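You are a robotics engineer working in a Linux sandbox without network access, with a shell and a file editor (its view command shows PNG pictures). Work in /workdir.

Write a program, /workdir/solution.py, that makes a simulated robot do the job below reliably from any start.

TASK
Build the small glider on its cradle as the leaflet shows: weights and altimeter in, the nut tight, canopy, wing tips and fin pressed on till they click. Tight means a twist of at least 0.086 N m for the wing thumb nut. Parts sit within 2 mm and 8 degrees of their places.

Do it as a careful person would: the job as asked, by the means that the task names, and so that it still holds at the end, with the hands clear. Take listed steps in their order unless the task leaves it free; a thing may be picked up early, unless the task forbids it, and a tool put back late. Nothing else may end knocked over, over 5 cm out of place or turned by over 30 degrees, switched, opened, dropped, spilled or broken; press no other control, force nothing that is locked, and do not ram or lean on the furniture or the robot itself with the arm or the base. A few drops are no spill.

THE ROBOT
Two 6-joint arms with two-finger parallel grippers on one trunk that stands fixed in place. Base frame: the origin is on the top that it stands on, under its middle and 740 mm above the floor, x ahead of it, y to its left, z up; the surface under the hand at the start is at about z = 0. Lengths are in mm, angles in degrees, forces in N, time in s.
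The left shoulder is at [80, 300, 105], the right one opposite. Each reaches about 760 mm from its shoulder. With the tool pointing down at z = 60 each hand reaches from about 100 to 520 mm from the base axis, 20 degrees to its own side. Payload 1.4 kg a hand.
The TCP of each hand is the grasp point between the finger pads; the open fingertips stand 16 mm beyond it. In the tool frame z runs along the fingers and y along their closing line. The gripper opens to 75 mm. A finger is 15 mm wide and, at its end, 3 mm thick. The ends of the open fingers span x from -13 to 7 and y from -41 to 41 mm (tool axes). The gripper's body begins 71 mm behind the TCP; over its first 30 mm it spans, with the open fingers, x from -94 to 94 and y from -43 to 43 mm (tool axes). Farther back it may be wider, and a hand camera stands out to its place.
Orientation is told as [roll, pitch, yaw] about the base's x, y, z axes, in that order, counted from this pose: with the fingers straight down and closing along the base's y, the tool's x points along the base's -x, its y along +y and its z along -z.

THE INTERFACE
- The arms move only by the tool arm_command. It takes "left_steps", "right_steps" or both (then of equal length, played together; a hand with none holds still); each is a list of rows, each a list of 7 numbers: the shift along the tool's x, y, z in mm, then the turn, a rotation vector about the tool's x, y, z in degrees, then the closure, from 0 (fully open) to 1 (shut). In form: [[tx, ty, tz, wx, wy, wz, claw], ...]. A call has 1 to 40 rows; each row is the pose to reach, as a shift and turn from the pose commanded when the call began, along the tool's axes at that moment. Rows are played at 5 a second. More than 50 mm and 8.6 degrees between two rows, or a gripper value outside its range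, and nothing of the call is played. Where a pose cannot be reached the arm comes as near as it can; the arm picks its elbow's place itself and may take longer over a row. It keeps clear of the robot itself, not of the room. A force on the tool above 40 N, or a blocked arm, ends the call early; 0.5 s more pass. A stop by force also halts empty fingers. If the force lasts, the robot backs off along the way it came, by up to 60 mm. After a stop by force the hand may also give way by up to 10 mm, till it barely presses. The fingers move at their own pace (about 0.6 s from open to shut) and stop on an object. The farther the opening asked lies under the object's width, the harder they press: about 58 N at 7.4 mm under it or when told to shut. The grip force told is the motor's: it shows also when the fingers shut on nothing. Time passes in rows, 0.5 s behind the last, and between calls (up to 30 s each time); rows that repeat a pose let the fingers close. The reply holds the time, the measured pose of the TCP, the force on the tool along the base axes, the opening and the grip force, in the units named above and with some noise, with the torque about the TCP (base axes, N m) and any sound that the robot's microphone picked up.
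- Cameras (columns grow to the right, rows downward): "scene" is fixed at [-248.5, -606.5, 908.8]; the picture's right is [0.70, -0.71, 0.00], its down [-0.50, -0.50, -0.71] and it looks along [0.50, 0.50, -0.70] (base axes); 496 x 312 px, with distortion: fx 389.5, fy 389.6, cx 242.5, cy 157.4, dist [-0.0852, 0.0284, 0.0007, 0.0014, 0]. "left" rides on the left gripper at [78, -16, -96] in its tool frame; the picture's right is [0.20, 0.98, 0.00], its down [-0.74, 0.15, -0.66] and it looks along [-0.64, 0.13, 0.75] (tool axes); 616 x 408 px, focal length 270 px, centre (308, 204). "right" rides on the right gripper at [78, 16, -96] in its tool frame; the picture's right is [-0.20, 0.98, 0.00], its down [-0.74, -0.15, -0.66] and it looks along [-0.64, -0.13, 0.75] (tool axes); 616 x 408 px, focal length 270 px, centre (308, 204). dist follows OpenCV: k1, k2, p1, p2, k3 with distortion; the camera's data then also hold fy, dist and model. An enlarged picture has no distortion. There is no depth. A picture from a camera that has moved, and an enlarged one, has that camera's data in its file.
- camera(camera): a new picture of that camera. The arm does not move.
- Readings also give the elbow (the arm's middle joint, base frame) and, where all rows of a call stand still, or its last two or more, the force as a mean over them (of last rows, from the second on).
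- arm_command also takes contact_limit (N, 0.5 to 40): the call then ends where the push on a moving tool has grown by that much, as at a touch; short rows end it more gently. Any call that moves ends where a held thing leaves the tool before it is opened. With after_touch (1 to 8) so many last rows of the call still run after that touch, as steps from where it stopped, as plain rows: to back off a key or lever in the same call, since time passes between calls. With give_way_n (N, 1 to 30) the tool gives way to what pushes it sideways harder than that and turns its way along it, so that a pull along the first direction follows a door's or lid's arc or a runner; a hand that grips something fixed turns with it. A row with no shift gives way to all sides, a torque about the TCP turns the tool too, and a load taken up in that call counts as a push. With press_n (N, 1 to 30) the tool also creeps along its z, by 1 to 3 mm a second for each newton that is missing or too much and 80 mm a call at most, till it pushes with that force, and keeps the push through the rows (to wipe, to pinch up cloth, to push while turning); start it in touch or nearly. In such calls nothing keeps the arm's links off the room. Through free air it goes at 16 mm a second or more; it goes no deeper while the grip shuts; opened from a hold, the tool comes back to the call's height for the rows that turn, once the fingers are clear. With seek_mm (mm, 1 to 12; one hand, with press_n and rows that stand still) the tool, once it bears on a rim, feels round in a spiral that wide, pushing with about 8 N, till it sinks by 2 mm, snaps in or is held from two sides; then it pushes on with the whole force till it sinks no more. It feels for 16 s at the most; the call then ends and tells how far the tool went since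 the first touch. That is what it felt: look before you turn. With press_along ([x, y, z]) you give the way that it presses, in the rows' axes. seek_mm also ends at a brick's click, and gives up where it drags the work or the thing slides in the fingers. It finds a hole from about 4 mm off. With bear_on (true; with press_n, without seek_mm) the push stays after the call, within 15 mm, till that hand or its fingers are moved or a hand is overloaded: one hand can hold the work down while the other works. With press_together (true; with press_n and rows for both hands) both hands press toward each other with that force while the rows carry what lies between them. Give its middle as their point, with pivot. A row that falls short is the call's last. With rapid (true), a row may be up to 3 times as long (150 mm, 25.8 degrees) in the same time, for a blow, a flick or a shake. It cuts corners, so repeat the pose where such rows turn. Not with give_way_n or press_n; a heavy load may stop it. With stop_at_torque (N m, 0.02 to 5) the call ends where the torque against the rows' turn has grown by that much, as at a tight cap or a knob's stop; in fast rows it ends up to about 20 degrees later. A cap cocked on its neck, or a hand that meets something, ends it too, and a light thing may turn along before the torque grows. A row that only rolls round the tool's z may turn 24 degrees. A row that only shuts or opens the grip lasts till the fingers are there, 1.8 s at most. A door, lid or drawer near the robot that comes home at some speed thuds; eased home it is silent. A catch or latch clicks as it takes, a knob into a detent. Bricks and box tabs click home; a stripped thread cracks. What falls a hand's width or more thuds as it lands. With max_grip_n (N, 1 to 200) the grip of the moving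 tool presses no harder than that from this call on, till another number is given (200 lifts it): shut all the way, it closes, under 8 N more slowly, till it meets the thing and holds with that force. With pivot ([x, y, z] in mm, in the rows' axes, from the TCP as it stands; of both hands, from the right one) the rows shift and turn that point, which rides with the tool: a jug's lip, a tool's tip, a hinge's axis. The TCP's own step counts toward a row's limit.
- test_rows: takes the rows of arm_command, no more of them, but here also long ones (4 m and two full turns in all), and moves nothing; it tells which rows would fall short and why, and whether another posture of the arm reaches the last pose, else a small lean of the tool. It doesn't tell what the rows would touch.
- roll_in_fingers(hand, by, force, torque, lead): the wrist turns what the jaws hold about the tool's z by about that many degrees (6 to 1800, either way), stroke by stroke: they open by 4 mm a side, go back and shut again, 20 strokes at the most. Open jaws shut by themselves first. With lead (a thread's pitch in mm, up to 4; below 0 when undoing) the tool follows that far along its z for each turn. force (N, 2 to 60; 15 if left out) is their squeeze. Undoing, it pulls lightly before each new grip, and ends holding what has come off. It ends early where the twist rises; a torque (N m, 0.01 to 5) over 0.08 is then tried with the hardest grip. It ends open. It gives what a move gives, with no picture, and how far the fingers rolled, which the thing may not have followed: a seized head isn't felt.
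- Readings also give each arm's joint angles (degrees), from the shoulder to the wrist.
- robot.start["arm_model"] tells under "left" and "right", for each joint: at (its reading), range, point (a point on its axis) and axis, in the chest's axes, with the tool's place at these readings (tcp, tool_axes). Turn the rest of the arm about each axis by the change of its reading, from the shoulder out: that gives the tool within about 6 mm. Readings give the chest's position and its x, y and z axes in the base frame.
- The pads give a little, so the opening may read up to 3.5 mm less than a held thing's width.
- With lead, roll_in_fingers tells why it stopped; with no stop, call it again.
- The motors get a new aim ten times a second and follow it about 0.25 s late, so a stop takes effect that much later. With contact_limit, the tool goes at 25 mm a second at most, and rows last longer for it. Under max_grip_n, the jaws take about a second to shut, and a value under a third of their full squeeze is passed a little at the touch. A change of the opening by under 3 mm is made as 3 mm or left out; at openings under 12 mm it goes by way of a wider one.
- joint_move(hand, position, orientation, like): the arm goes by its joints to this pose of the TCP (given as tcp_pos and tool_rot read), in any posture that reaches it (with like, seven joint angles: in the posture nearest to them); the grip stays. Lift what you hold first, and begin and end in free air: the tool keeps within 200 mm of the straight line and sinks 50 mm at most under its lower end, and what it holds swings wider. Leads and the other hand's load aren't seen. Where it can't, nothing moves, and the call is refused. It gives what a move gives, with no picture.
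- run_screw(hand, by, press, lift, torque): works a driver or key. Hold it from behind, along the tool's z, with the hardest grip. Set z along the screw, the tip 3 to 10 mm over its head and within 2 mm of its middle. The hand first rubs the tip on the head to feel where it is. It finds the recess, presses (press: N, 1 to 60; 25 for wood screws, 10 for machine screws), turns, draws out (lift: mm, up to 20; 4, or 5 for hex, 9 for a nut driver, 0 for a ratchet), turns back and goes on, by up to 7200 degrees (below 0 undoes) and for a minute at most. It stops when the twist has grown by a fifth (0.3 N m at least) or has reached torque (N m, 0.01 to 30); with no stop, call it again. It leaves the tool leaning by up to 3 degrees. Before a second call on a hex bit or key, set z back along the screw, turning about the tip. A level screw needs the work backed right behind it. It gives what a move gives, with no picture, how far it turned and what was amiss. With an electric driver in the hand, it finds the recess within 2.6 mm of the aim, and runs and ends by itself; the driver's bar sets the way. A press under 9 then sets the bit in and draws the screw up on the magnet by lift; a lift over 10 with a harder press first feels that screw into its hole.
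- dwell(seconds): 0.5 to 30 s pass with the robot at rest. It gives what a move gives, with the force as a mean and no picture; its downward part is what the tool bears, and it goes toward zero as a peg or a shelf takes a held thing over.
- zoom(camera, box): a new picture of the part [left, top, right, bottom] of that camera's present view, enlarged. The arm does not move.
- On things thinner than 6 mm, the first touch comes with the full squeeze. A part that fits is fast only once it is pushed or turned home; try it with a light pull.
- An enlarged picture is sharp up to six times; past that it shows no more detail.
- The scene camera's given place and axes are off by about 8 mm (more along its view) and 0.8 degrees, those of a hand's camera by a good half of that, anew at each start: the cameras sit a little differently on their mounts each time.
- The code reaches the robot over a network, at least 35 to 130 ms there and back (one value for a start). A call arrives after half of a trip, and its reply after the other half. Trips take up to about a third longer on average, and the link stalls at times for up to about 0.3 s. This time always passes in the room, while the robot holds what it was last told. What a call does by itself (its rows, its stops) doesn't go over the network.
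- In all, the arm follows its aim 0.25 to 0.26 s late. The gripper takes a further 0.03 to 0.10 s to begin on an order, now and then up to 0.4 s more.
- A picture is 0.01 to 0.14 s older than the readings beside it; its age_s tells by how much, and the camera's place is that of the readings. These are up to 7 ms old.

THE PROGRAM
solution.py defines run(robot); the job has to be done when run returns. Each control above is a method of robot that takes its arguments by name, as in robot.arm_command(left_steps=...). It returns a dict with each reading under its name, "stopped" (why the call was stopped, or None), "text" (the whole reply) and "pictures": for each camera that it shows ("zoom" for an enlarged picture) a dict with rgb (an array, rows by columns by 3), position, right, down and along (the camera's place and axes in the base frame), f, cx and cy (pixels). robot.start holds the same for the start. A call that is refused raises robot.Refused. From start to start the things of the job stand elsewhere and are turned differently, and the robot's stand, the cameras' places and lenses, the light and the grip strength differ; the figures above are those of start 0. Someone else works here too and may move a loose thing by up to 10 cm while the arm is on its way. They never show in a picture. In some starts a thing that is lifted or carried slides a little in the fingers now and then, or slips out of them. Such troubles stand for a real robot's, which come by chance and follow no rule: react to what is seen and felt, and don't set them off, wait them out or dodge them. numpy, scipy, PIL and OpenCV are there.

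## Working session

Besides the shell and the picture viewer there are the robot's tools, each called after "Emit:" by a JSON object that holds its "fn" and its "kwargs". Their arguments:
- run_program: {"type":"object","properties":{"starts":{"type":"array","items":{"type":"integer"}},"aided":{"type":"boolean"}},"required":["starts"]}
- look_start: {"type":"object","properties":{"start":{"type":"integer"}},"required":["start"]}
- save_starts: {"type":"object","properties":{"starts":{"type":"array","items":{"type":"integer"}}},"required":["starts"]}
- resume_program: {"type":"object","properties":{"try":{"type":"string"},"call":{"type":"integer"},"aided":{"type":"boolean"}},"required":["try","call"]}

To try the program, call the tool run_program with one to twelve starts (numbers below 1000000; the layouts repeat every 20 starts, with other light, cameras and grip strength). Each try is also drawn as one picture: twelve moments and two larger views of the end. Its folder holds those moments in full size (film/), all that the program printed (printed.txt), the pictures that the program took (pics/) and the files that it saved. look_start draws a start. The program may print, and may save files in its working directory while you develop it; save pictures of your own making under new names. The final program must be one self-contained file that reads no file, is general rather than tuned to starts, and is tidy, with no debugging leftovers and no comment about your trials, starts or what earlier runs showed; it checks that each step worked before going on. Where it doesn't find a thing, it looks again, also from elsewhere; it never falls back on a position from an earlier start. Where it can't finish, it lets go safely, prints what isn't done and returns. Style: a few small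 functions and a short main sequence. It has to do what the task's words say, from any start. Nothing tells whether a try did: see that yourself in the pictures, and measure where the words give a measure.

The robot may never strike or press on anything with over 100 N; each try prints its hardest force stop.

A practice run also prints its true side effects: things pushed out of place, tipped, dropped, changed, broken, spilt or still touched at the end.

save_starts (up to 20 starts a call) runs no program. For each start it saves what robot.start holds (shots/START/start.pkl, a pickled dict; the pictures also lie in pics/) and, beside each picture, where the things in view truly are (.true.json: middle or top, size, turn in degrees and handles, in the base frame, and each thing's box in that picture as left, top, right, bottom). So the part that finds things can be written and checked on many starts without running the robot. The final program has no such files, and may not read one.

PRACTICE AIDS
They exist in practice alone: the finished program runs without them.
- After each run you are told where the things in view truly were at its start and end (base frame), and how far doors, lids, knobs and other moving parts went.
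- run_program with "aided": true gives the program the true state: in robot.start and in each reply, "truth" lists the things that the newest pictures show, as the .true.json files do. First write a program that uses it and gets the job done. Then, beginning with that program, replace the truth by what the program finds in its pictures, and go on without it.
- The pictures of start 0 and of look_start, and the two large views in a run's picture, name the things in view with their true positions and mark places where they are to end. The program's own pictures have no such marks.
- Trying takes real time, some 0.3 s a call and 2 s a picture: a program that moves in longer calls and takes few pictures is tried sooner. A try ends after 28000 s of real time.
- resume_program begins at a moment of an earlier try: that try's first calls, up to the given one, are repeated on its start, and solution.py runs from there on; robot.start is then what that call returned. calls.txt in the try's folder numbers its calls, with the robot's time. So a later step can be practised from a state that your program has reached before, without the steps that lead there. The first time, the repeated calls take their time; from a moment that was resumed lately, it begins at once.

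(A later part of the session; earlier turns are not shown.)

Emit:
{"fn": "run_program", "kwargs": {"starts": [118,119,120,121,122,123,124,125,126,127,128,129], "aided": false}}

```text
start 118: the program ran to its end; ended at 1309 s after 820 calls; force stops 0; side effects: none; picture: runs/051_start118/film.png
truly, at the start (base frame, mm): brass nose weight middle [95.0, 8.0, 13.0], turned 24.0 degrees; brass nose weight middle [144.0, 241.0, 13.0], turned -31.0 degrees; altimeter middle [262.0, 80.0, 22.0], turned -147.0 degrees; yellow wing middle [443.0, -315.0, 29.0], turned -90.0 degrees; black wing washer middle [228.0, -160.0, 22.0], turned -90.0 degrees; tailplane middle [423.0, 170.0, 25.0], turned -90.0 degrees; teal canopy middle [346.0, 204.0, 20.0], turned -172.0 degrees; wing thumb nut middle [166.0, -76.0, 16.0], turned -131.0 degrees; green wing tip middle [298.0, 322.0, 38.0], turned -90.0 degrees; red wing tip middle [298.0, -437.0, 38.0], turned -90.0 degrees; orange fin middle [231.0, -320.0, 53.0], turned -90.0 degrees; small glider leaflet middle [589.0, 265.0, 142.0], turned -90.0 degrees; white fuselage middle [363.0, -50.0, 65.0], turned -90.0 degrees; glider rigging board middle [423.0, -20.0, 37.0], turned -90.0 degrees; orange t-shirt middle [522.0, -640.0, 35.0], its own corners (two of the hem, then the upper outer ends) [[441.0, -635.0, 2.0], [517.0, -617.0, 1.0], [538.0, -738.0, 1.0], [461.0, -567.0, 3.0]], the middle of its top edge [614.0, -693.0, 2.0], 17% lying open; red terry cloth middle [277.0, -647.0, 20.0], its own corners [[267.0, -621.0, 3.0], [381.0, -622.0, 3.0], [390.0, -650.0, 3.0], [195.0, -580.0, 3.0]], 26% lying open
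truly, at the end (base frame, mm): yellow wing middle [323.0, -51.0, 80.0], turned -90.0 degrees; black wing washer middle [329.0, -51.0, 84.0], turned 120.0 degrees; tailplane middle [519.0, -50.0, 63.0], turned -90.0 degrees; teal canopy middle [251.0, -50.0, 63.0], turned -90.0 degrees; wing thumb nut middle [330.0, -50.0, 93.0], turned 175.0 degrees; green wing tip middle [323.0, 159.0, 97.0], turned -90.0 degrees; red wing tip middle [323.0, -260.0, 97.0], turned -90.0 degrees; orange fin middle [521.0, -50.0, 98.0], turned -90.0 degrees; white fuselage middle [364.0, -50.0, 65.0], turned -90.0 degrees; red terry cloth middle [277.0, -647.0, 20.0], its own corners [[267.0, -621.0, 3.0], [381.0, -622.0, 3.0], [390.0, -650.0, 3.0], [195.0, -580.0, 3.0]], 26% lying open; small glider leaflet middle [589.0, 265.0, 142.0], turned -90.0 degrees; glider rigging board middle [423.0, -20.0, 37.0], turned -90.0 degrees; orange t-shirt middle [522.0, -640.0, 35.0], its own corners (two of the hem, then the upper outer ends) [[441.0, -635.0, 2.0], [517.0, -617.0, 1.0], [538.0, -738.0, 1.0], [461.0, -567.0, 3.0]], the middle of its top edge [614.0, -693.0, 2.0], 17% lying open
The glider is built.

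start 119: the program ran to its end; ended at 1235 s after 789 calls; force stops 0; side effects: none; picture: runs/051_start119/film.png
truly, at the start (base frame, mm): brass nose weight middle [44.0, 66.0, 13.0], turned 153.0 degrees; brass nose weight middle [159.0, 202.0, 22.0], turned -103.0 degrees; altimeter middle [289.0, 131.0, 22.0], turned 12.0 degrees; yellow wing middle [443.0, -315.0, 29.0], turned -90.0 degrees; black wing washer middle [228.0, -160.0, 22.0], turned -90.0 degrees; tailplane middle [423.0, 170.0, 25.0], turned -90.0 degrees; teal canopy middle [311.0, 40.0, 20.0], turned -3.0 degrees; wing thumb nut middle [359.0, -468.0, 16.0], turned 85.0 degrees; green wing tip middle [298.0, 322.0, 38.0], turned -90.0 degrees; red wing tip middle [298.0, -437.0, 38.0], turned -90.0 degrees; orange fin middle [231.0, -320.0, 53.0], turned -90.0 degrees; small glider leaflet middle [589.0, 265.0, 142.0], turned -90.0 degrees; white fuselage middle [363.0, -50.0, 65.0], turned -90.0 degrees; glider rigging board middle [423.0, -20.0, 37.0], turned -90.0 degrees; orange t-shirt middle [522.0, -640.0, 35.0], its own corners (two of the hem, then the upper outer ends) [[441.0, -635.0, 2.0], [517.0, -617.0, 1.0], [538.0, -738.0, 1.0], [461.0, -567.0, 3.0]], the middle of its top edge [614.0, -693.0, 2.0], 17% lying open; red terry cloth middle [277.0, -647.0, 20.0], its own corners [[267.0, -621.0, 3.0], [381.0, -622.0, 3.0], [390.0, -650.0, 3.0], [195.0, -580.0, 3.0]], 26% lying open
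truly, at the end (base frame, mm): yellow wing middle [324.0, -51.0, 80.0], turned -90.0 degrees; black wing washer middle [329.0, -51.0, 84.0], turned 120.0 degrees; tailplane middle [518.0, -50.0, 63.0], turned -90.0 degrees; teal canopy middle [251.0, -50.0, 63.0], turned -90.0 degrees; wing thumb nut middle [330.0, -50.0, 93.0], turned 22.0 degrees; green wing tip middle [324.0, 159.0, 97.0], turned -90.0 degrees; red wing tip middle [324.0, -260.0, 97.0], turned -90.0 degrees; orange fin middle [521.0, -50.0, 98.0], turned -90.0 degrees; white fuselage middle [364.0, -50.0, 65.0], turned -90.0 degrees; red terry cloth middle [277.0, -647.0, 20.0], its own corners [[267.0, -621.0, 3.0], [381.0, -622.0, 3.0], [390.0, -650.0, 3.0], [195.0, -580.0, 3.0]], 26% lying open; small glider leaflet middle [589.0, 265.0, 142.0], turned -90.0 degrees; glider rigging board middle [423.0, -20.0, 37.0], turned -90.0 degrees; orange t-shirt middle [522.0, -640.0, 35.0], its own corners (two of the hem, then the upper outer ends) [[441.0, -635.0, 2.0], [517.0, -617.0, 1.0], [538.0, -738.0, 1.0], [461.0, -567.0, 3.0]], the middle of its top edge [614.0, -693.0, 2.0], 17% lying open
The glider is built.

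start 120: the program ran to its end; ended at 1151 s after 766 calls; force stops 0; side effects: none; picture: runs/051_start120/film.png
truly, at the start (base frame, mm): brass nose weight middle [149.0, -9.0, 13.0], turned 120.0 degrees; brass nose weight middle [352.0, 239.0, 22.0], turned 31.0 degrees; altimeter middle [297.0, 216.0, 22.0], turned 158.0 degrees; yellow wing middle [443.0, -315.0, 29.0], turned -90.0 degrees; black wing washer middle [228.0, -160.0, 22.0], turned -90.0 degrees; tailplane middle [423.0, 170.0, 25.0], turned -90.0 degrees; teal canopy middle [225.0, 24.0, 20.0], turned 65.0 degrees; wing thumb nut middle [347.0, -355.0, 16.0], turned 64.0 degrees; green wing tip middle [298.0, 322.0, 38.0], turned -90.0 degrees; red wing tip middle [298.0, -437.0, 38.0], turned -90.0 degrees; orange fin middle [231.0, -320.0, 53.0], turned -90.0 degrees; small glider leaflet middle [589.0, 265.0, 142.0], turned -90.0 degrees; white fuselage middle [363.0, -50.0, 65.0], turned -90.0 degrees; glider rigging board middle [423.0, -20.0, 37.0], turned -90.0 degrees; orange t-shirt middle [522.0, -640.0, 35.0], its own corners (two of the hem, then the upper outer ends) [[441.0, -635.0, 2.0], [517.0, -617.0, 1.0], [538.0, -738.0, 1.0], [461.0, -567.0, 3.0]], the middle of its top edge [614.0, -693.0, 2.0], 17% lying open; red terry cloth middle [277.0, -647.0, 20.0], its own corners [[267.0, -621.0, 3.0], [381.0, -622.0, 3.0], [390.0, -650.0, 3.0], [195.0, -580.0, 3.0]], 26% lying open
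truly, at the end (base frame, mm): yellow wing middle [323.0, -50.0, 80.0], turned -91.0 degrees; black wing washer middle [329.0, -50.0, 84.0], turned 119.0 degrees; tailplane middle [519.0, -50.0, 63.0], turned -90.0 degrees; teal canopy middle [251.0, -50.0, 63.0], turned -90.0 degrees; wing thumb nut middle [330.0, -50.0, 93.0], turned -48.0 degrees; green wing tip middle [325.0, 159.0, 97.0], turned -91.0 degrees; red wing tip middle [321.0, -260.0, 97.0], turned -91.0 degrees; orange fin middle [521.0, -50.0, 98.0], turned -90.0 degrees; white fuselage middle [364.0, -50.0, 65.0], turned -90.0 degrees; red terry cloth middle [277.0, -647.0, 20.0], its own corners [[267.0, -621.0, 3.0], [381.0, -622.0, 3.0], [390.0, -650.0, 3.0], [195.0, -580.0, 3.0]], 26% lying open; small glider leaflet middle [589.0, 265.0, 142.0], turned -90.0 degrees; glider rigging board middle [423.0, -20.0, 37.0], turned -90.0 degrees; orange t-shirt middle [522.0, -640.0, 35.0], its own corners (two of the hem, then the upper outer ends) [[441.0, -635.0, 2.0], [517.0, -617.0, 1.0], [538.0, -738.0, 1.0], [461.0, -567.0, 3.0]], the middle of its top edge [614.0, -693.0, 2.0], 17% lying open
canopy: it is not where it was
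The glider is built.

start 121: the program ran to its end; ended at 1386 s after 930 calls; force stops 0; side effects: none; picture: runs/051_start121/film.png
truly, at the start (base frame, mm): brass nose weight middle [169.0, -12.0, 13.0], turned -4.0 degrees; altimeter middle [359.0, 30.0, 22.0], turned -78.0 degrees; yellow wing middle [493.0, -365.0, 29.0], turned -90.0 degrees; tailplane middle [473.0, 120.0, 25.0], turned -90.0 degrees; teal canopy middle [359.0, 130.0, 20.0], turned 0.0 degrees; wing thumb nut middle [424.0, -289.0, 16.0], turned 114.0 degrees; green wing tip middle [348.0, 272.0, 38.0], turned -90.0 degrees; red wing tip middle [348.0, -487.0, 38.0], turned -90.0 degrees; orange fin middle [281.0, -370.0, 53.0], turned -90.0 degrees; white fuselage middle [413.0, -100.0, 65.0], turned -90.0 degrees; small glider leaflet middle [639.0, 215.0, 142.0], turned -90.0 degrees; glider rigging board middle [473.0, -70.0, 37.0], turned -90.0 degrees; red terry cloth middle [327.0, -697.0, 20.0], its own corners [[317.0, -671.0, 3.0], [431.0, -672.0, 3.0], [440.0, -700.0, 3.0], [245.0, -630.0, 3.0]], 26% lying open; orange t-shirt middle [572.0, -690.0, 35.0], its own corners (two of the hem, then the upper outer ends) [[491.0, -685.0, 2.0], [567.0, -667.0, 1.0], [588.0, -788.0, 1.0], [511.0, -617.0, 3.0]], the middle of its top edge [664.0, -743.0, 2.0], 17% lying open
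truly, at the end (base frame, mm): yellow wing middle [373.0, -100.0, 80.0], turned -90.0 degrees; black wing washer middle [379.0, -100.0, 84.0], turned -46.0 degrees; tailplane middle [569.0, -100.0, 63.0], turned -90.0 degrees; teal canopy middle [300.0, -100.0, 63.0], turned -90.0 degrees; wing thumb nut middle [379.0, -100.0, 93.0], turned -97.0 degrees; green wing tip middle [375.0, 109.0, 97.0], turned -90.0 degrees; red wing tip middle [372.0, -310.0, 97.0], turned -90.0 degrees; orange fin middle [571.0, -100.0, 98.0], turned -90.0 degrees; white fuselage middle [413.0, -100.0, 65.0], turned -90.0 degrees; red terry cloth middle [327.0, -697.0, 20.0], its own corners [[317.0, -671.0, 3.0], [431.0, -672.0, 3.0], [440.0, -700.0, 3.0], [245.0, -630.0, 3.0]], 26% lying open; glider rigging board middle [473.0, -70.0, 37.0], turned -90.0 degrees; small glider leaflet middle [639.0, 215.0, 142.0], turned -90.0 degrees
altimeter: the fingers met something
altimeter: the fingers met something
The glider is built.

start 122: the program ran to its end; ended at 1316 s after 895 calls; force stops 0; side effects: none; picture: runs/051_start122/film.png
truly, at the start (base frame, mm): brass nose weight middle [189.0, 35.0, 6.0], turned 90.0 degrees; altimeter middle [412.0, 45.0, 22.0], turned 135.0 degrees; yellow wing middle [493.0, -365.0, 29.0], turned -90.0 degrees; black wing washer middle [278.0, -210.0, 22.0], turned -90.0 degrees; tailplane middle [473.0, 120.0, 25.0], turned -90.0 degrees; teal canopy middle [379.0, 121.0, 20.0], turned -50.0 degrees; wing thumb nut middle [561.0, -372.0, 16.0], turned -152.0 degrees; green wing tip middle [348.0, 272.0, 38.0], turned -90.0 degrees; red wing tip middle [348.0, -487.0, 38.0], turned -90.0 degrees; orange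 fin middle [281.0, -370.0, 53.0], turned -90.0 degrees; white fuselage middle [413.0, -100.0, 65.0], turned -90.0 degrees; small glider leaflet middle [639.0, 215.0, 142.0], turned -90.0 degrees; glider rigging board middle [473.0, -70.0, 37.0], turned -90.0 degrees; red terry cloth middle [327.0, -697.0, 20.0], its own corners [[317.0, -671.0, 3.0], [431.0, -672.0, 3.0], [440.0, -700.0, 3.0], [245.0, -630.0, 3.0]], 26% lying open; orange t-shirt middle [572.0, -690.0, 35.0], its own corners (two of the hem, then the upper outer ends) [[491.0, -685.0, 2.0], [567.0, -667.0, 1.0], [588.0, -788.0, 1.0], [511.0, -617.0, 3.0]], the middle of its top edge [664.0, -743.0, 2.0], 17% lying open
truly, at the end (base frame, mm): yellow wing middle [373.0, -100.0, 80.0], turned -90.0 degrees; black wing washer middle [379.0, -100.0, 84.0], turned -76.0 degrees; tailplane middle [569.0, -100.0, 63.0], turned -90.0 degrees; teal canopy middle [301.0, -100.0, 63.0], turned -90.0 degrees; wing thumb nut middle [380.0, -100.0, 93.0], turned -130.0 degrees; green wing tip middle [374.0, 109.0, 97.0], turned -90.0 degrees; red wing tip middle [372.0, -310.0, 97.0], turned -90.0 degrees; orange fin middle [571.0, -100.0, 98.0], turned -90.0 degrees; white fuselage middle [414.0, -100.0, 65.0], turned -90.0 degrees; red terry cloth middle [327.0, -697.0, 20.0], its own corners [[317.0, -671.0, 3.0], [431.0, -672.0, 3.0], [440.0, -700.0, 3.0], [245.0, -630.0, 3.0]], 26% lying open; glider rigging board middle [473.0, -70.0, 37.0], turned -90.0 degrees; small glider leaflet middle [639.0, 215.0, 142.0], turned -90.0 degrees
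The glider is built.

start 123: the program ran to its end; ended at 1627 s after 1003 calls; force stops 0; side effects: none; picture: runs/051_start123/film.png
truly, at the start (base frame, mm): altimeter middle [284.0, 134.0, 22.0], turned -151.0 degrees; yellow wing middle [493.0, -365.0, 29.0], turned -90.0 degrees; black wing washer middle [278.0, -210.0, 22.0], turned -90.0 degrees; tailplane middle [473.0, 120.0, 25.0], turned -90.0 degrees; teal canopy middle [372.0, 123.0, 20.0], turned -166.0 degrees; wing thumb nut middle [424.0, -64.0, 16.0], turned -101.0 degrees; green wing tip middle [348.0, 272.0, 38.0], turned -90.0 degrees; red wing tip middle [348.0, -487.0, 38.0], turned -90.0 degrees; orange fin middle [281.0, -370.0, 53.0], turned -90.0 degrees; white fuselage middle [413.0, -100.0, 65.0], turned -90.0 degrees; small glider leaflet middle [639.0, 215.0, 142.0], turned -90.0 degrees; glider rigging board middle [473.0, -70.0, 37.0], turned -90.0 degrees; red terry cloth middle [327.0, -697.0, 20.0], its own corners [[317.0, -671.0, 3.0], [431.0, -672.0, 3.0], [440.0, -700.0, 3.0], [245.0, -630.0, 3.0]], 26% lying open; orange t-shirt middle [572.0, -690.0, 35.0], its own corners (two of the hem, then the upper outer ends) [[491.0, -685.0, 2.0], [567.0, -667.0, 1.0], [588.0, -788.0, 1.0], [511.0, -617.0, 3.0]], the middle of its top edge [664.0, -743.0, 2.0], 17% lying open
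truly, at the end (base frame, mm): yellow wing middle [374.0, -100.0, 80.0], turned -90.0 degrees; tailplane middle [564.0, -64.0, 52.0], turned -92.0 degrees; teal canopy middle [301.0, -100.0, 63.0], turned -90.0 degrees; wing thumb nut middle [380.0, -100.0, 93.0], turned 128.0 degrees; green wing tip middle [373.0, 110.0, 97.0], turned -89.0 degrees; red wing tip middle [374.0, -310.0, 97.0], turned -90.0 degrees; orange fin middle [281.0, -370.0, 53.0], turned -90.0 degrees; white fuselage middle [414.0, -100.0, 65.0], turned -90.0 degrees; red terry cloth middle [327.0, -697.0, 20.0], its own corners [[317.0, -671.0, 3.0], [431.0, -672.0, 3.0], [440.0, -700.0, 3.0], [245.0, -630.0, 3.0]], 26% lying open; glider rigging board middle [473.0, -70.0, 37.0], turned -90.0 degrees; small glider leaflet middle [639.0, 215.0, 142.0], turned -90.0 degrees
green wing tip: stopped in row 6 (left hand): the held thing left the tool; the commanded pose is now the measured one
tailplane: there is no way to grasp it
tailplane: there is no way to grasp it
tailplane: there is no way to grasp it
tailplane: there is no way to grasp it
tailplane: there is no way to grasp it
tailplane: there is no way to grasp it
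tailplane: there is no way to grasp it
tailplane: there is no way to grasp it
giving up on the tailplane
Not done: tailplane, fin

start 124: the program ran to its end; ended at 1228 s after 796 calls; force stops 0; side effects: none; picture: runs/051_start124/film.png
truly, at the start (base frame, mm): altimeter middle [418.0, 124.0, 22.0], turned 101.0 degrees; yellow wing middle [493.0, -365.0, 29.0], turned -90.0 degrees; black wing washer middle [278.0, -210.0, 22.0], turned -90.0 degrees; tailplane middle [473.0, 120.0, 25.0], turned -90.0 degrees; teal canopy middle [327.0, 138.0, 20.0], turned -12.0 degrees; wing thumb nut middle [581.0, -235.0, 16.0], turned -4.0 degrees; green wing tip middle [348.0, 272.0, 38.0], turned -90.0 degrees; red wing tip middle [348.0, -487.0, 38.0], turned -90.0 degrees; orange fin middle [281.0, -370.0, 53.0], turned -90.0 degrees; white fuselage middle [413.0, -100.0, 65.0], turned -90.0 degrees; small glider leaflet middle [639.0, 215.0, 142.0], turned -90.0 degrees; glider rigging board middle [473.0, -70.0, 37.0], turned -90.0 degrees; red terry cloth middle [327.0, -697.0, 20.0], its own corners [[317.0, -671.0, 3.0], [431.0, -672.0, 3.0], [440.0, -700.0, 3.0], [245.0, -630.0, 3.0]], 26% lying open; orange t-shirt middle [572.0, -690.0, 35.0], its own corners (two of the hem, then the upper outer ends) [[491.0, -685.0, 2.0], [567.0, -667.0, 1.0], [588.0, -788.0, 1.0], [511.0, -617.0, 3.0]], the middle of its top edge [664.0, -743.0, 2.0], 17% lying open
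truly, at the end (base frame, mm): yellow wing middle [373.0, -101.0, 80.0], turned -90.0 degrees; black wing washer middle [379.0, -101.0, 84.0], turned 105.0 degrees; tailplane middle [569.0, -100.0, 63.0], turned -90.0 degrees; teal canopy middle [301.0, -100.0, 63.0], turned -90.0 degrees; wing thumb nut middle [380.0, -100.0, 93.0], turned -13.0 degrees; green wing tip middle [373.0, 109.0, 97.0], turned -90.0 degrees; red wing tip middle [373.0, -310.0, 97.0], turned -90.0 degrees; orange fin middle [571.0, -100.0, 98.0], turned -90.0 degrees; white fuselage middle [414.0, -100.0, 65.0], turned -90.0 degrees; glider rigging board middle [473.0, -70.0, 37.0], turned -90.0 degrees; red terry cloth middle [327.0, -697.0, 20.0], its own corners [[317.0, -671.0, 3.0], [431.0, -672.0, 3.0], [440.0, -700.0, 3.0], [245.0, -630.0, 3.0]], 26% lying open; small glider leaflet middle [639.0, 215.0, 142.0], turned -90.0 degrees
The glider is built.

start 125: the program ran to its end; ended at 1350 s after 930 calls; force stops 0; side effects: none; picture: runs/051_start125/film.png
truly, at the start (base frame, mm): brass nose weight middle [240.0, 124.0, 22.0], turned 147.0 degrees; altimeter middle [396.0, 64.0, 22.0], turned 160.0 degrees; yellow wing middle [493.0, -265.0, 29.0], turned -90.0 degrees; black wing washer middle [278.0, -110.0, 22.0], turned -90.0 degrees; tailplane middle [473.0, 220.0, 25.0], turned -90.0 degrees; teal canopy middle [273.0, 189.0, 20.0], turned 98.0 degrees; wing thumb nut middle [543.0, 43.0, 16.0], turned 171.0 degrees; green wing tip middle [348.0, 372.0, 38.0], turned -90.0 degrees; red wing tip middle [348.0, -387.0, 38.0], turned -90.0 degrees; orange fin middle [281.0, -270.0, 53.0], turned -90.0 degrees; small glider leaflet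 middle [639.0, 315.0, 142.0], turned -90.0 degrees; glider rigging board middle [473.0, 30.0, 37.0], turned -90.0 degrees; white fuselage middle [413.0, 0.0, 65.0], turned -90.0 degrees; red terry cloth middle [327.0, -597.0, 20.0], its own corners [[317.0, -571.0, 3.0], [431.0, -572.0, 3.0], [440.0, -600.0, 3.0], [245.0, -530.0, 3.0]], 26% lying open; orange t-shirt middle [572.0, -590.0, 35.0], its own corners (two of the hem, then the upper outer ends) [[491.0, -585.0, 2.0], [567.0, -567.0, 1.0], [588.0, -688.0, 1.0], [511.0, -517.0, 3.0]], the middle of its top edge [664.0, -643.0, 2.0], 17% lying open
truly, at the end (base frame, mm): yellow wing middle [373.0, -1.0, 80.0], turned -91.0 degrees; tailplane middle [569.0, 0.0, 63.0], turned -90.0 degrees; teal canopy middle [300.0, 0.0, 63.0], turned -90.0 degrees; wing thumb nut middle [379.0, 0.0, 93.0], turned 113.0 degrees; red wing tip middle [371.0, -210.0, 97.0], turned -90.0 degrees; orange fin middle [571.0, 0.0, 98.0], turned -91.0 degrees; red terry cloth middle [327.0, -597.0, 20.0], its own corners [[317.0, -571.0, 3.0], [431.0, -572.0, 3.0], [440.0, -600.0, 3.0], [245.0, -530.0, 3.0]], 26% lying open; small glider leaflet middle [639.0, 315.0, 142.0], turned -90.0 degrees; white fuselage middle [413.0, 0.0, 65.0], turned -90.0 degrees; orange t-shirt middle [572.0, -590.0, 35.0], its own corners (two of the hem, then the upper outer ends) [[491.0, -585.0, 2.0], [567.0, -567.0, 1.0], [588.0, -688.0, 1.0], [511.0, -517.0, 3.0]], the middle of its top edge [664.0, -643.0, 2.0], 17% lying open; glider rigging board middle [473.0, 30.0, 37.0], turned -90.0 degrees; grey sock middle [261.0, -770.0, 29.0], its own corners (two of the hem, then the upper outer ends) [[235.0, -806.0, 5.0], [290.0, -754.0, 9.0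], [248.0, -735.0, 10.0], [293.0, -729.0, 10.0]], the middle of its top edge [259.0, -809.0, 35.0], 21% lying open
nut: it is not where it was
fin: stopped in row 4 (right hand): the arm was blocked; the commanded pose is now the measured one
The glider is built.

start 126: the program ran to its end; ended at 1271 s after 839 calls; force stops 0; side effects: none; picture: runs/051_start126/film.png
truly, at the start (base frame, mm): brass nose weight middle [143.0, 218.0, 6.0], turned -90.0 degrees; brass nose weight middle [185.0, 36.0, 22.0], turned 98.0 degrees; altimeter middle [317.0, 83.0, 22.0], turned 116.0 degrees; yellow wing middle [443.0, -315.0, 29.0], turned -90.0 degrees; black wing washer middle [228.0, -160.0, 22.0], turned -90.0 degrees; tailplane middle [423.0, 170.0, 25.0], turned -90.0 degrees; teal canopy middle [278.0, 188.0, 20.0], turned 78.0 degrees; wing thumb nut middle [380.0, -332.0, 16.0], turned 148.0 degrees; green wing tip middle [298.0, 322.0, 38.0], turned -90.0 degrees; red wing tip middle [298.0, -437.0, 38.0], turned -90.0 degrees; orange fin middle [231.0, -320.0, 53.0], turned -90.0 degrees; small glider leaflet middle [589.0, 265.0, 142.0], turned -90.0 degrees; white fuselage middle [363.0, -50.0, 65.0], turned -90.0 degrees; glider rigging board middle [423.0, -20.0, 37.0], turned -90.0 degrees; orange t-shirt middle [522.0, -640.0, 35.0], its own corners (two of the hem, then the upper outer ends) [[441.0, -635.0, 2.0], [517.0, -617.0, 1.0], [538.0, -738.0, 1.0], [461.0, -567.0, 3.0]], the middle of its top edge [614.0, -693.0, 2.0], 17% lying open; red terry cloth middle [277.0, -647.0, 20.0], its own corners [[267.0, -621.0, 3.0], [381.0, -622.0, 3.0], [390.0, -650.0, 3.0], [195.0, -580.0, 3.0]], 26% lying open
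truly, at the end (base frame, mm): yellow wing middle [323.0, -51.0, 80.0], turned -90.0 degrees; black wing washer middle [329.0, -51.0, 84.0], turned -30.0 degrees; tailplane middle [519.0, -50.0, 63.0], turned -90.0 degrees; teal canopy middle [251.0, -50.0, 63.0], turned -90.0 degrees; wing thumb nut middle [330.0, -50.0, 93.0], turned 57.0 degrees; green wing tip middle [323.0, 159.0, 97.0], turned -90.0 degrees; red wing tip middle [323.0, -260.0, 97.0], turned -90.0 degrees; orange fin middle [521.0, -50.0, 98.0], turned -90.0 degrees; white fuselage middle [364.0, -50.0, 65.0], turned -90.0 degrees; red terry cloth middle [277.0, -647.0, 20.0], its own corners [[267.0, -621.0, 3.0], [381.0, -622.0, 3.0], [390.0, -650.0, 3.0], [195.0, -580.0, 3.0]], 26% lying open; small glider leaflet middle [589.0, 265.0, 142.0], turned -90.0 degrees; glider rigging board middle [423.0, -20.0, 37.0], turned -90.0 degrees; orange t-shirt middle [522.0, -640.0, 35.0], its own corners (two of the hem, then the upper outer ends) [[441.0, -635.0, 2.0], [517.0, -617.0, 1.0], [538.0, -738.0, 1.0], [461.0, -567.0, 3.0]], the middle of its top edge [614.0, -693.0, 2.0], 17% lying open
The glider is built.

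start 127: the program ran to its end; ended at 1190 s after 775 calls; force stops 0; side effects: none; picture: runs/051_start127/film.png
truly, at the start (base frame, mm): altimeter middle [322.0, 161.0, 22.0], turned -23.0 degrees; yellow wing middle [443.0, -315.0, 29.0], turned -90.0 degrees; tailplane middle [423.0, 170.0, 25.0], turned -90.0 degrees; teal canopy middle [270.0, 161.0, 20.0], turned 159.0 degrees; wing thumb nut middle [172.0, -90.0, 16.0], turned -125.0 degrees; green wing tip middle [298.0, 322.0, 38.0], turned -90.0 degrees; red wing tip middle [298.0, -437.0, 38.0], turned -90.0 degrees; orange fin middle [231.0, -320.0, 53.0], turned -90.0 degrees; small glider leaflet middle [589.0, 265.0, 142.0], turned -90.0 degrees; white fuselage middle [363.0, -50.0, 65.0], turned -90.0 degrees; glider rigging board middle [423.0, -20.0, 37.0], turned -90.0 degrees; orange t-shirt middle [522.0, -640.0, 35.0], its own corners (two of the hem, then the upper outer ends) [[441.0, -635.0, 2.0], [517.0, -617.0, 1.0], [538.0, -738.0, 1.0], [461.0, -567.0, 3.0]], the middle of its top edge [614.0, -693.0, 2.0], 17% lying open; red terry cloth middle [277.0, -647.0, 20.0], its own corners [[267.0, -621.0, 3.0], [381.0, -622.0, 3.0], [390.0, -650.0, 3.0], [195.0, -580.0, 3.0]], 26% lying open
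truly, at the end (base frame, mm): yellow wing middle [323.0, -51.0, 80.0], turned -91.0 degrees; black wing washer middle [329.0, -51.0, 84.0], turned 120.0 degrees; tailplane middle [518.0, -50.0, 63.0], turned -90.0 degrees; teal canopy middle [251.0, -50.0, 63.0], turned -90.0 degrees; wing thumb nut middle [330.0, -50.0, 93.0], turned 36.0 degrees; green wing tip middle [325.0, 159.0, 97.0], turned -90.0 degrees; red wing tip middle [321.0, -260.0, 97.0], turned -90.0 degrees; orange fin middle [521.0, -50.0, 98.0], turned -90.0 degrees; white fuselage middle [364.0, -50.0, 65.0], turned -90.0 degrees; small glider leaflet middle [589.0, 265.0, 142.0], turned -90.0 degrees; red terry cloth middle [277.0, -647.0, 20.0], its own corners [[267.0, -621.0, 3.0], [381.0, -622.0, 3.0], [390.0, -650.0, 3.0], [195.0, -580.0, 3.0]], 26% lying open; glider rigging board middle [423.0, -20.0, 37.0], turned -90.0 degrees; orange t-shirt middle [522.0, -640.0, 35.0], its own corners (two of the hem, then the upper outer ends) [[441.0, -635.0, 2.0], [517.0, -617.0, 1.0], [538.0, -738.0, 1.0], [461.0, -567.0, 3.0]], the middle of its top edge [614.0, -693.0, 2.0], 17% lying open
The glider is built.

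start 128: the program ran to its end; ended at 1330 s after 903 calls; force stops 0; side effects: none; picture: runs/051_start128/film.png
truly, at the start (base frame, mm): altimeter middle [385.0, 96.0, 22.0], turned 96.0 degrees; yellow wing middle [493.0, -265.0, 29.0], turned -90.0 degrees; black wing washer middle [278.0, -110.0, 22.0], turned -90.0 degrees; tailplane middle [473.0, 220.0, 25.0], turned -90.0 degrees; teal canopy middle [333.0, 218.0, 20.0], turned 175.0 degrees; wing thumb nut middle [407.0, -153.0, 16.0], turned -60.0 degrees; green wing tip middle [348.0, 372.0, 38.0], turned -90.0 degrees; red wing tip middle [348.0, -387.0, 38.0], turned -90.0 degrees; orange fin middle [281.0, -270.0, 53.0], turned -90.0 degrees; small glider leaflet middle [639.0, 315.0, 142.0], turned -90.0 degrees; glider rigging board middle [473.0, 30.0, 37.0], turned -90.0 degrees; white fuselage middle [413.0, 0.0, 65.0], turned -90.0 degrees; red terry cloth middle [327.0, -597.0, 20.0], its own corners [[317.0, -571.0, 3.0], [431.0, -572.0, 3.0], [440.0, -600.0, 3.0], [245.0, -530.0, 3.0]], 26% lying open; orange t-shirt middle [572.0, -590.0, 35.0], its own corners (two of the hem, then the upper outer ends) [[491.0, -585.0, 2.0], [567.0, -567.0, 1.0], [588.0, -688.0, 1.0], [511.0, -517.0, 3.0]], the middle of its top edge [664.0, -643.0, 2.0], 17% lying open
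truly, at the end (base frame, mm): yellow wing middle [373.0, 0.0, 80.0], turned -89.0 degrees; black wing washer middle [379.0, 0.0, 84.0], turned 0.0 degrees; tailplane middle [569.0, 0.0, 63.0], turned -90.0 degrees; teal canopy middle [301.0, 0.0, 63.0], turned -90.0 degrees; wing thumb nut middle [380.0, 0.0, 93.0], turned 133.0 degrees; green wing tip middle [371.0, 210.0, 97.0], turned -89.0 degrees; red wing tip middle [375.0, -210.0, 97.0], turned -89.0 degrees; orange fin middle [571.0, 0.0, 98.0], turned -90.0 degrees; red terry cloth middle [327.0, -597.0, 20.0], its own corners [[317.0, -571.0, 3.0], [431.0, -572.0, 3.0], [440.0, -600.0, 3.0], [245.0, -530.0, 3.0]], 26% lying open; small glider leaflet middle [639.0, 315.0, 142.0], turned -90.0 degrees; white fuselage middle [414.0, 0.0, 65.0], turned -90.0 degrees; orange t-shirt middle [572.0, -590.0, 35.0], its own corners (two of the hem, then the upper outer ends) [[491.0, -585.0, 2.0], [567.0, -567.0, 1.0], [588.0, -688.0, 1.0], [511.0, -517.0, 3.0]], the middle of its top edge [664.0, -643.0, 2.0], 17% lying open; glider rigging board middle [473.0, 30.0, 37.0], turned -90.0 degrees; grey sock middle [261.0, -770.0, 29.0], its own corners (two of the hem, then the upper outer ends) [[235.0, -806.0, 5.0], [290.0, -754.0, 9.0], [248.0, -735.0, 10.0], [293.0, -729.0, 10.0]], the middle of its top edge [259.0, -809.0, 35.0], 21% lying open
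The glider is built.

start 129: the program ran to its end; ended at 1614 s after 1027 calls; force stops 0; side effects: none; picture: runs/051_start129/film.png
truly, at the start (base frame, mm): altimeter middle [378.0, -48.0, 22.0], turned -110.0 degrees; yellow wing middle [493.0, -365.0, 29.0], turned -90.0 degrees; black wing washer middle [278.0, -210.0, 22.0], turned -90.0 degrees; tailplane middle [473.0, 120.0, 25.0], turned -90.0 degrees; teal canopy middle [315.0, 60.0, 20.0], turned 135.0 degrees; wing thumb nut middle [432.0, -184.0, 16.0], turned 93.0 degrees; green wing tip middle [348.0, 272.0, 38.0], turned -90.0 degrees; red wing tip middle [348.0, -487.0, 38.0], turned -90.0 degrees; orange fin middle [281.0, -370.0, 53.0], turned -90.0 degrees; white fuselage middle [413.0, -100.0, 65.0], turned -90.0 degrees; small glider leaflet middle [639.0, 215.0, 142.0], turned -90.0 degrees; glider rigging board middle [473.0, -70.0, 37.0], turned -90.0 degrees; red terry cloth middle [327.0, -697.0, 20.0], its own corners [[317.0, -671.0, 3.0], [431.0, -672.0, 3.0], [440.0, -700.0, 3.0], [245.0, -630.0, 3.0]], 26% lying open; orange t-shirt middle [572.0, -690.0, 35.0], its own corners (two of the hem, then the upper outer ends) [[491.0, -685.0, 2.0], [567.0, -667.0, 1.0], [588.0, -788.0, 1.0], [511.0, -617.0, 3.0]], the middle of its top edge [664.0, -743.0, 2.0], 17% lying open
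truly, at the end (base frame, mm): yellow wing middle [374.0, -100.0, 80.0], turned -90.0 degrees; black wing washer middle [380.0, -100.0, 84.0], turned -108.0 degrees; tailplane middle [569.0, -100.0, 63.0], turned -90.0 degrees; teal canopy middle [301.0, -100.0, 63.0], turned -90.0 degrees; wing thumb nut middle [379.0, -100.0, 93.0], turned 20.0 degrees; green wing tip middle [374.0, 110.0, 97.0], turned -90.0 degrees; red wing tip middle [374.0, -310.0, 97.0], turned -90.0 degrees; orange fin middle [571.0, -100.0, 98.0], turned -90.0 degrees; white fuselage middle [414.0, -100.0, 65.0], turned -90.0 degrees; red terry cloth middle [327.0, -697.0, 20.0], its own corners [[317.0, -671.0, 3.0], [431.0, -672.0, 3.0], [440.0, -700.0, 3.0], [245.0, -630.0, 3.0]], 26% lying open; glider rigging board middle [473.0, -70.0, 37.0], turned -90.0 degrees; small glider leaflet middle [639.0, 215.0, 142.0], turned -90.0 degrees
canopy: it does not go in
The glider is built.
```

View /workdir/runs/051_start123/film.png

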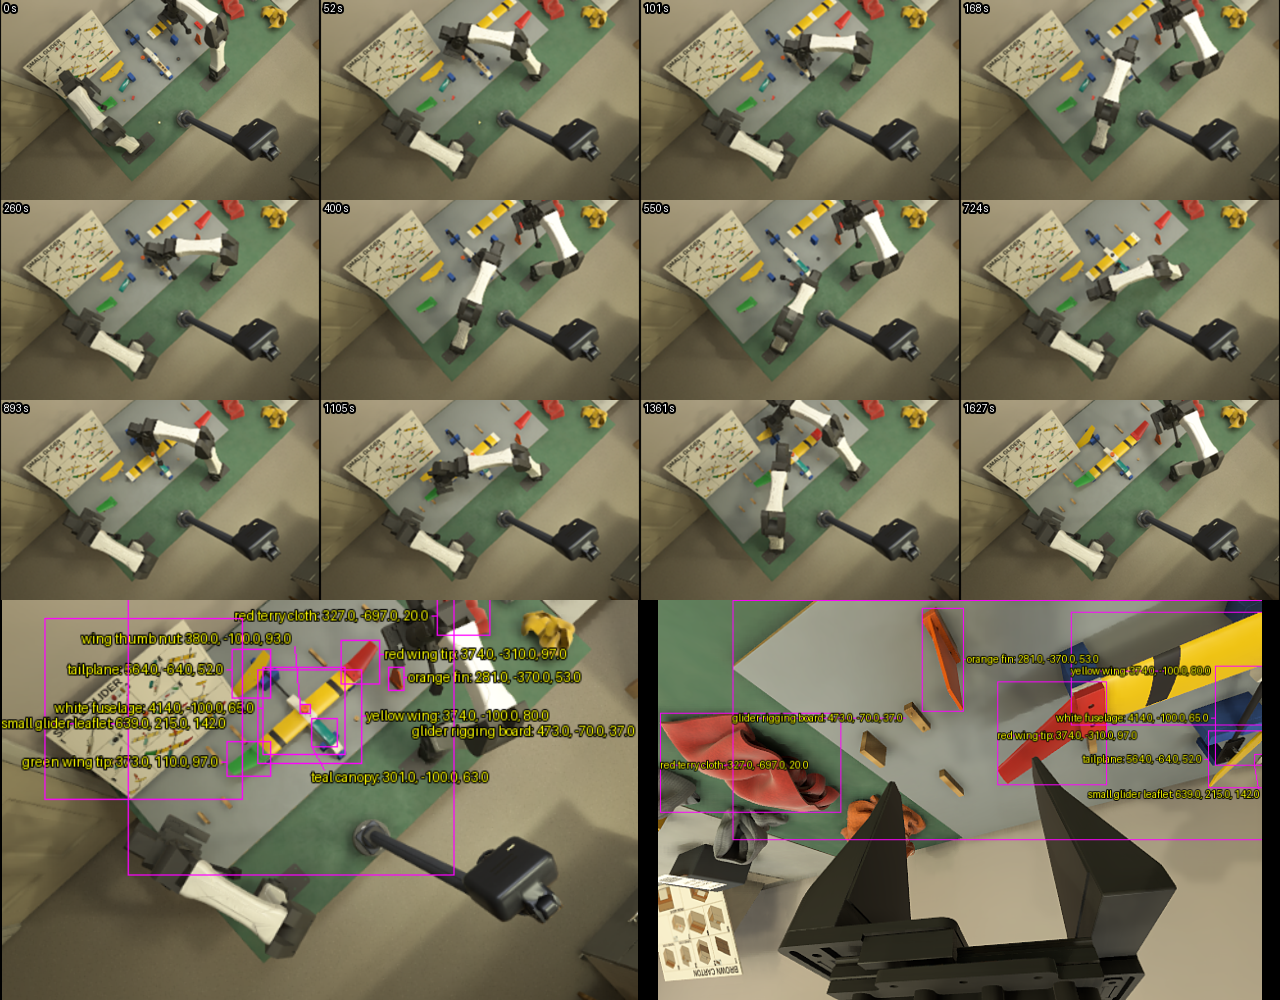

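```bash
cd /workdir && ls runs/051_start123 && ls runs/051_start123/pics | tail -60 | tr '\n' ' ' && tail -130 runs/051_start123/calls.txt | cut -c1-200; cat src/z_dev.py; cat lg.py g.py sheet.py
```

```text
calls.txt
film
film.png
pics
printed.txt
solution.py
906_zoom.json 906_zoom.png 913_right.json 913_right.png 914_zoom.json 914_zoom.png 917_right.json 917_right.png 918_zoom.json 918_zoom.png 933_right.json 933_right.png 934_zoom.json 934_zoom.png 941_right.json 941_right.png 942_zoom.json 942_zoom.png 946_right.json 946_right.png 947_zoom.json 947_zoom.png 949_right.json 949_right.png 950_zoom.json 950_zoom.png 951_zoom.json 951_zoom.png 954_right.json 954_right.png 958_left.json 958_left.png 959_zoom.json 959_zoom.png 962_left.json 962_left.png 966_right.json 966_right.png 969_right.json 969_right.png 973_right.json 973_right.png 976_right.json 976_right.png 977_zoom.json 977_zoom.png 980_right.json 980_right.png 983_right.json 983_right.png 984_zoom.json 984_zoom.png 993_right.json 993_right.png 994_zoom.json 994_zoom.png 995_zoom.json 995_zoom.png 999_right.json 999_right.png 874 1383.2 s arm_command
875 1385.3 s arm_command
876 1387.7 s arm_command
877 1388.8 s dwell
878 1388.9 s camera
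879 1389.1 s zoom
880 1393.1 s arm_command
881 1397.0 s arm_command
882 1398.1 s dwell
883 1398.2 s camera
884 1398.4 s zoom
885 1399.7 s dwell
886 1400.0 s camera
887 1400.2 s zoom
888 1400.4 s zoom
889 1404.9 s arm_command
890 1406.0 s dwell
891 1406.2 s camera
892 1410.1 s arm_command
893 1413.9 s arm_command
894 1415.1 s dwell
895 1415.2 s camera
896 1415.4 s zoom
897 1419.5 s arm_command
898 1420.6 s dwell
899 1420.7 s camera
900 1423.9 s arm_command
901 1426.5 s arm_command
902 1427.6 s dwell
903 1427.8 s camera
904 1430.5 s arm_command
905 1431.6 s dwell
906 1431.8 s camera
907 1434.7 s arm_command
908 1435.8 s dwell
909 1436.0 s camera
910 1439.7 s arm_command
911 1440.8 s dwell
912 1440.9 s camera
913 1441.1 s zoom
914 1445.0 s arm_command
915 1446.1 s dwell
916 1446.3 s camera
917 1448.3 s arm_command
918 1449.5 s dwell
919 1449.6 s camera
920 1449.8 s zoom
921 1456.9 s arm_command
922 1458.5 s arm_command
923 1461.0 s arm_command
924 1461.8 s joint_move
925 1465.8 s arm_command
926 1466.7 s joint_move
927 1470.5 s arm_command
928 1471.7 s dwell
929 1471.8 s camera
930 1472.0 s zoom
931 1472.2 s zoom
932 1478.4 s arm_command
933 1479.8 s arm_command
934 1481.0 s dwell
935 1481.1 s camera
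936 1481.3 s zoom
937 1487.1 s arm_command
938 1489.3 s arm_command
939 1493.5 s arm_command
940 1494.7 s dwell
941 1494.8 s camera
942 1495.0 s zoom
943 1501.4 s arm_command
944 1503.0 s arm_command
945 1505.4 s arm_command
946 1509.7 s arm_command
947 1510.5 s joint_move
948 1511.3 s joint_move
949 1515.0 s arm_command
950 1516.1 s dwell
951 1516.2 s camera
952 1516.4 s zoom
953 1522.2 s arm_command
954 1523.9 s arm_command
955 1526.3 s arm_command
956 1527.1 s joint_move
957 1530.8 s arm_command
958 1531.6 s joint_move
959 1535.3 s arm_command
960 1536.4 s dwell
961 1536.5 s camera
962 1536.7 s zoom
963 1542.7 s arm_command
964 1544.3 s arm_command
965 1546.7 s arm_command
966 1547.6 s joint_move
967 1551.2 s arm_command
968 1552.0 s joint_move
969 1555.7 s arm_command
970 1556.8 s dwell
971 1557.0 s camera
972 1557.1 s zoom
973 1563.0 s arm_command
974 1564.6 s arm_command
975 1567.0 s arm_command
976 1567.8 s joint_move
977 1571.5 s arm_command
978 1572.3 s joint_move
979 1576.0 s arm_command
980 1577.1 s dwell
981 1577.2 s camera
982 1577.4 s zoom
983 1583.4 s arm_command
984 1585.0 s arm_command
985 1587.4 s arm_command
986 1588.3 s joint_move
987 1591.9 s arm_command
988 1592.7 s joint_move
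989 1596.4 s arm_command
990 1597.7 s dwell
991 1597.8 s camera
992 1598.0 s zoom
993 1604.0 s arm_command
994 1605.6 s arm_command
995 1608.1 s arm_command
996 1608.9 s joint_move
997 1612.5 s arm_command
998 1613.4 s joint_move
999 1617.1 s arm_command
1000 1618.2 s dwell
1001 1618.4 s camera
1002 1618.6 s zoom
1003 1627.3 s arm_command


# DEV
import os, pickle, time
np.set_printoptions(linewidth=200, suppress=True, precision=2)
DEV = dict(n=0, dir='dbg', quiet=False, robot=None)
def overlay(picture, camera, items, hand=()):
    im = (255 * (picture.rgb / 255.) ** 0.75).astype(np.uint8)
    items = list(items) + [(a, b) for a, b, _ in hand]
    for i, (sh, T) in enumerate(items):
        for u in visible_edges(picture, camera, sh, T, [(a, b, 0) for j, (a, b) in enumerate(items) if j != i], 4)['uv']:
            x, y = np.rint(u).astype(int); im[y, x] = (255, 0, 255)
    return im[::-1, ::-1]
def save(ims, tag):
    os.makedirs(DEV['dir'], exist_ok=True); DEV['n'] += 1
    cv2.imwrite('%s/%03d.jpg' % (DEV['dir'], DEV['n']), np.hstack(ims)[..., ::-1], [cv2.IMWRITE_JPEG_QUALITY, 93]); return '#%d' % DEV['n']
def note(*a, picture=None):
    if picture:
        view, pic, thing, T = picture; a += (save([overlay(pic, view.camera, [(thing.shape, T)])], 'find'),)
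    if not DEV['quiet']: print('[%d]' % getattr(DEV['robot'], 'count', 0), *a, flush=True, file=DEV.get('log'))
_look = Bench.look
def look(self, arm, *details):
    before = arm.tool; grip = arm.grip
    v = _look(self, arm, *details)
    tag = save([overlay(p, v.camera, [(t.shape, t.pose) for t in self.known()], v.hand) for p in v.pictures], 'look')
    note(' look', tag, arm.side[0], 'trust %.2f' % v.trust, step_between(before, arm.tool).round(1), ' '.join('%s:%.2f/%d' % (t.name[:5], s, n) for t, (s, n) in v.shares.items() if n > 15 and (s < 0.7 or t is arm.held)),
         ('grip ' + str(step_between(grip, arm.grip).round(1))) if arm.held else '')
    return v
Bench.look = look
class Recorder:
    def __init__(s, robot):
        s.robot, s.start, s.Refused, s.count = robot, robot.start, robot.Refused, 0
        s.file = open('rec.pkl', 'wb'); pickle.dump(robot.start, s.file)
    def __getattr__(s, name):
        def call(**kw):
            r = getattr(s.robot, name)(**kw); s.count += 1
            small = dict(r, pictures={k: dict(p, rgb=cv2.imencode('.jpg', p['rgb'], [cv2.IMWRITE_JPEG_QUALITY, 92])[1]) for k, p in (r.get('pictures') or {}).items() if name in ('camera', 'zoom')})
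            pickle.dump((name, kw, small), s.file); s.file.flush()
            extra = {k: v for k, v in r.items() if not k.startswith(('left', 'right', 'chest')) and k not in ('text', 'clock', 'pictures', 'truth', 'moving', 'stops so far') and v}
            if extra or 'out of reach' in r['text']: note('REPLY', name, extra, [l for l in r['text'].split('\n') if not l.startswith(('left', 'right', 'chest', 'clock'))])
            return r
        return call
_run = run
def run(robot):
    global Bench, get_ready, clear_of_wing
    DEV['robot'] = robot = Recorder(robot); t = time.time(); DEV['log'] = open('log.txt', 'w')
    spec = open('/workdir/resume.txt').read().split()
    if spec:
        bench = resume(robot, *spec[:2]); original = Bench
        class Maker:
            def __call__(s, robot): globals()['Bench'] = original; return bench
        Bench, get_ready = Maker(), lambda bench: None
        if bench.wing.placed or bench.holder(bench.wing): clear_of_wing = lambda *a: True
        exec(' '.join(spec[2:]), globals(), dict(bench=bench))
    try: _run(robot)
    finally: print('real %.0f s, cpu %.0f s' % (time.time() - t, time.process_time()))

def checkpoint(bench, name):
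    robots = [bench.robot]; bench.robot = None
    for a in bench.arms: a.robot = None; a.reply = None
    kept = [t.sighting for t in bench.parts]
    for t in bench.parts: t.sighting = None
    pickle.dump((bench, DEV['robot'].count, DEV['n']), open('cp_%s.pkl' % name, 'wb'))
    for t, k in zip(bench.parts, kept): t.sighting = k
    bench.robot = robots[0]
    for a in bench.arms: a.robot = robots[0]
    note('CHECKPOINT', name)
def restore(robot, path):
    bench, count, n = pickle.load(open(path, 'rb')); bench.robot = robot; robot.count = count; DEV['n'] = n
    for a in bench.arms:
        a.robot = robot
        if 'left_tcp_pos' in robot.start:
            q = a.q; a.take_in(robot.start); assert norm(q - a.q) < 1.5, 'wrong moment'
    return bench
def refresh(bench):
    fixtures, parts = make_kit()
    for old, new in zip(bench.fixtures[:3] + bench.parts, fixtures + parts):
        for k, v in vars(new).items():
            if k not in ('pose', 'slack', 'carrier', 'sighting', 'done', 'placed', 'heading', 'found') or k not in vars(old): setattr(old, k, v)
    bench.canopy, bench.wing, bench.nut = (bench.parts[k] for k in (3, 4, 6))
    for t in bench.parts: t.found = True
    if not hasattr(bench, 'failures'): bench.failures = []
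    for a in bench.arms: a.haven = getattr(a, 'haven', a.q)
    return bench
def resume(robot, run, name):
    import glob
    return refresh(restore(robot, glob.glob('/workdir/runs/%s*/cp_%s.pkl' % (run, name))[0]))
if os.path.exists('/workdir/exp.py'): exec(open('/workdir/exp.py').read())
# lg.py RUN [regex to keep] [from call] [to call]
import sys,glob,re
d=sorted(glob.glob('/workdir/runs/%s*'%sys.argv[1]))[-1]
pat=sys.argv[2] if len(sys.argv)>2 and sys.argv[2] else r'^\[\d+\] \S'
lo=int(sys.argv[3]) if len(sys.argv)>3 else 0; hi=int(sys.argv[4]) if len(sys.argv)>4 else 10**9
out=[]
for l in open(d+'/log.txt'):
    m=re.match(r'\[(\d+)\]',l)
    if m and not re.search(r"REPLY \w+ {'stops so far",l) and lo<=int(m[1])<=hi and re.search(pat,l) and all(w not in l or w in pat for w in ('travel','find ')): out.append(re.sub(r' +',' ',l.rstrip()).replace('[ ','[')[:150])
print('\n'.join(out[:50])+('\n... %d more'%(len(out)-50) if len(out)>50 else ''))
# g.py RUN n1 n2 ... : stack dbg pictures into pics/a.png
import sys,glob,cv2,numpy as np
d=sorted(glob.glob('/workdir/runs/%s*'%sys.argv[1]))[-1]
ims=[cv2.imread('%s/dbg/%03d.jpg'%(d,int(n))) for n in sys.argv[2:]]
tiles=[im[:,k:k+616] for im in ims for k in range(0,im.shape[1],616)]
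while len(tiles)%2: tiles.append(tiles[0]*0)
tiles=[cv2.resize(t,(616,408)) for t in tiles]
cv2.imwrite('/workdir/pics/a.png',np.vstack([np.hstack(tiles[k:k+2]) for k in range(0,len(tiles),2)]))
import sys
from PIL import Image
def sheet(files,cols,out,rot=0,scale=1):
    ims=[Image.open(f).convert('RGB').rotate(rot) for f in files]
    ims=[i.resize((int(i.width*scale),int(i.height*scale)),Image.LANCZOS) for i in ims]
    w=max(i.width for i in ims);h=max(i.height for i in ims)
    W=Image.new('RGB',(w*cols,h*((len(ims)+cols-1)//cols)))
    for k,i in enumerate(ims): W.paste(i,(k%cols*w,k//cols*h))
    W.save(out)
if __name__=='__main__':
    sheet(sys.argv[4:],int(sys.argv[1]),'pics/s.png',int(sys.argv[2]),float(sys.argv[3]))
```

```bash
cd /workdir && ls runs/051_start123/pics/*.png | sed 's/.*\///' | tail -62 | tr '\n' ' '; sed -n 800,876p runs/051_start123/calls.txt | awk '{printf "%s %s %s; ", $1,$2,$4}'; cat runs/051_start123/pics/879_zoom.json 2>/dev/null | head -c 600
```

```text
793_left.png 794_zoom.png 803_left.png 804_zoom.png 813_left.png 814_zoom.png 818_right.png 819_zoom.png 822_right.png 823_zoom.png 829_right.png 830_zoom.png 834_right.png 835_zoom.png 839_right.png 840_zoom.png 843_right.png 844_zoom.png 851_right.png 852_zoom.png 861_right.png 862_zoom.png 866_right.png 867_zoom.png 873_right.png 874_zoom.png 883_right.png 884_zoom.png 889_left.png 896_right.png 897_zoom.png 905_right.png 906_zoom.png 913_right.png 914_zoom.png 917_right.png 918_zoom.png 933_right.png 934_zoom.png 941_right.png 942_zoom.png 946_right.png 947_zoom.png 949_right.png 950_zoom.png 951_zoom.png 954_right.png 958_left.png 959_zoom.png 962_left.png 966_right.png 969_right.png 973_right.png 976_right.png 977_zoom.png 980_right.png 983_right.png 984_zoom.png 993_right.png 994_zoom.png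 995_zoom.png 999_right.png 800 1255.1 camera; 801 1255.2 zoom; 802 1262.1 arm_command; 803 1264.9 arm_command; 804 1266.0 dwell; 805 1266.2 camera; 806 1266.3 zoom; 807 1269.3 arm_command; 808 1271.7 arm_command; 809 1274.2 arm_command; 810 1276.6 arm_command; 811 1277.7 dwell; 812 1277.9 camera; 813 1278.1 zoom; 814 1280.6 arm_command; 815 1283.1 arm_command; 816 1285.3 arm_command; 817 1286.9 arm_command; 818 1288.2 arm_command; 819 1290.0 arm_command; 820 1291.1 dwell; 821 1291.2 camera; 822 1291.4 zoom; 823 1294.1 arm_command; 824 1298.4 arm_command; 825 1302.3 arm_command; 826 1303.4 dwell; 827 1303.5 camera; 828 1306.1 arm_command; 829 1308.5 arm_command; 830 1310.3 arm_command; 831 1312.0 arm_command; 832 1313.4 arm_command; 833 1314.5 dwell; 834 1314.6 camera; 835 1314.8 zoom; 836 1317.4 arm_command; 837 1319.9 arm_command; 838 1322.3 arm_command; 839 1324.7 arm_command; 840 1327.2 arm_command; 841 1329.6 arm_command; 842 1330.7 dwell; 843 1330.8 camera; 844 1331.0 zoom; 845 1333.7 arm_command; 846 1336.1 arm_command; 847 1338.5 arm_command; 848 1341.0 arm_command; 849 1343.4 arm_command; 850 1344.5 dwell; 851 1344.7 camera; 852 1344.8 zoom; 853 1347.4 arm_command; 854 1348.5 dwell; 855 1348.7 camera; 856 1348.8 zoom; 857 1351.5 arm_command; 858 1354.0 arm_command; 859 1356.4 arm_command; 860 1358.9 arm_command; 861 1361.4 arm_command; 862 1363.9 arm_command; 863 1365.8 arm_command; 864 1367.4 arm_command; 865 1369.4 arm_command; 866 1371.5 arm_command; 867 1373.5 arm_command; 868 1375.5 arm_command; 869 1376.6 dwell; 870 1376.8 camera; 871 1377.0 zoom; 872 1379.0 arm_command; 873 1380.8 arm_command; 874 1383.2 arm_command; 875 1385.3 arm_command; 876 1387.7 arm_command; 
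```

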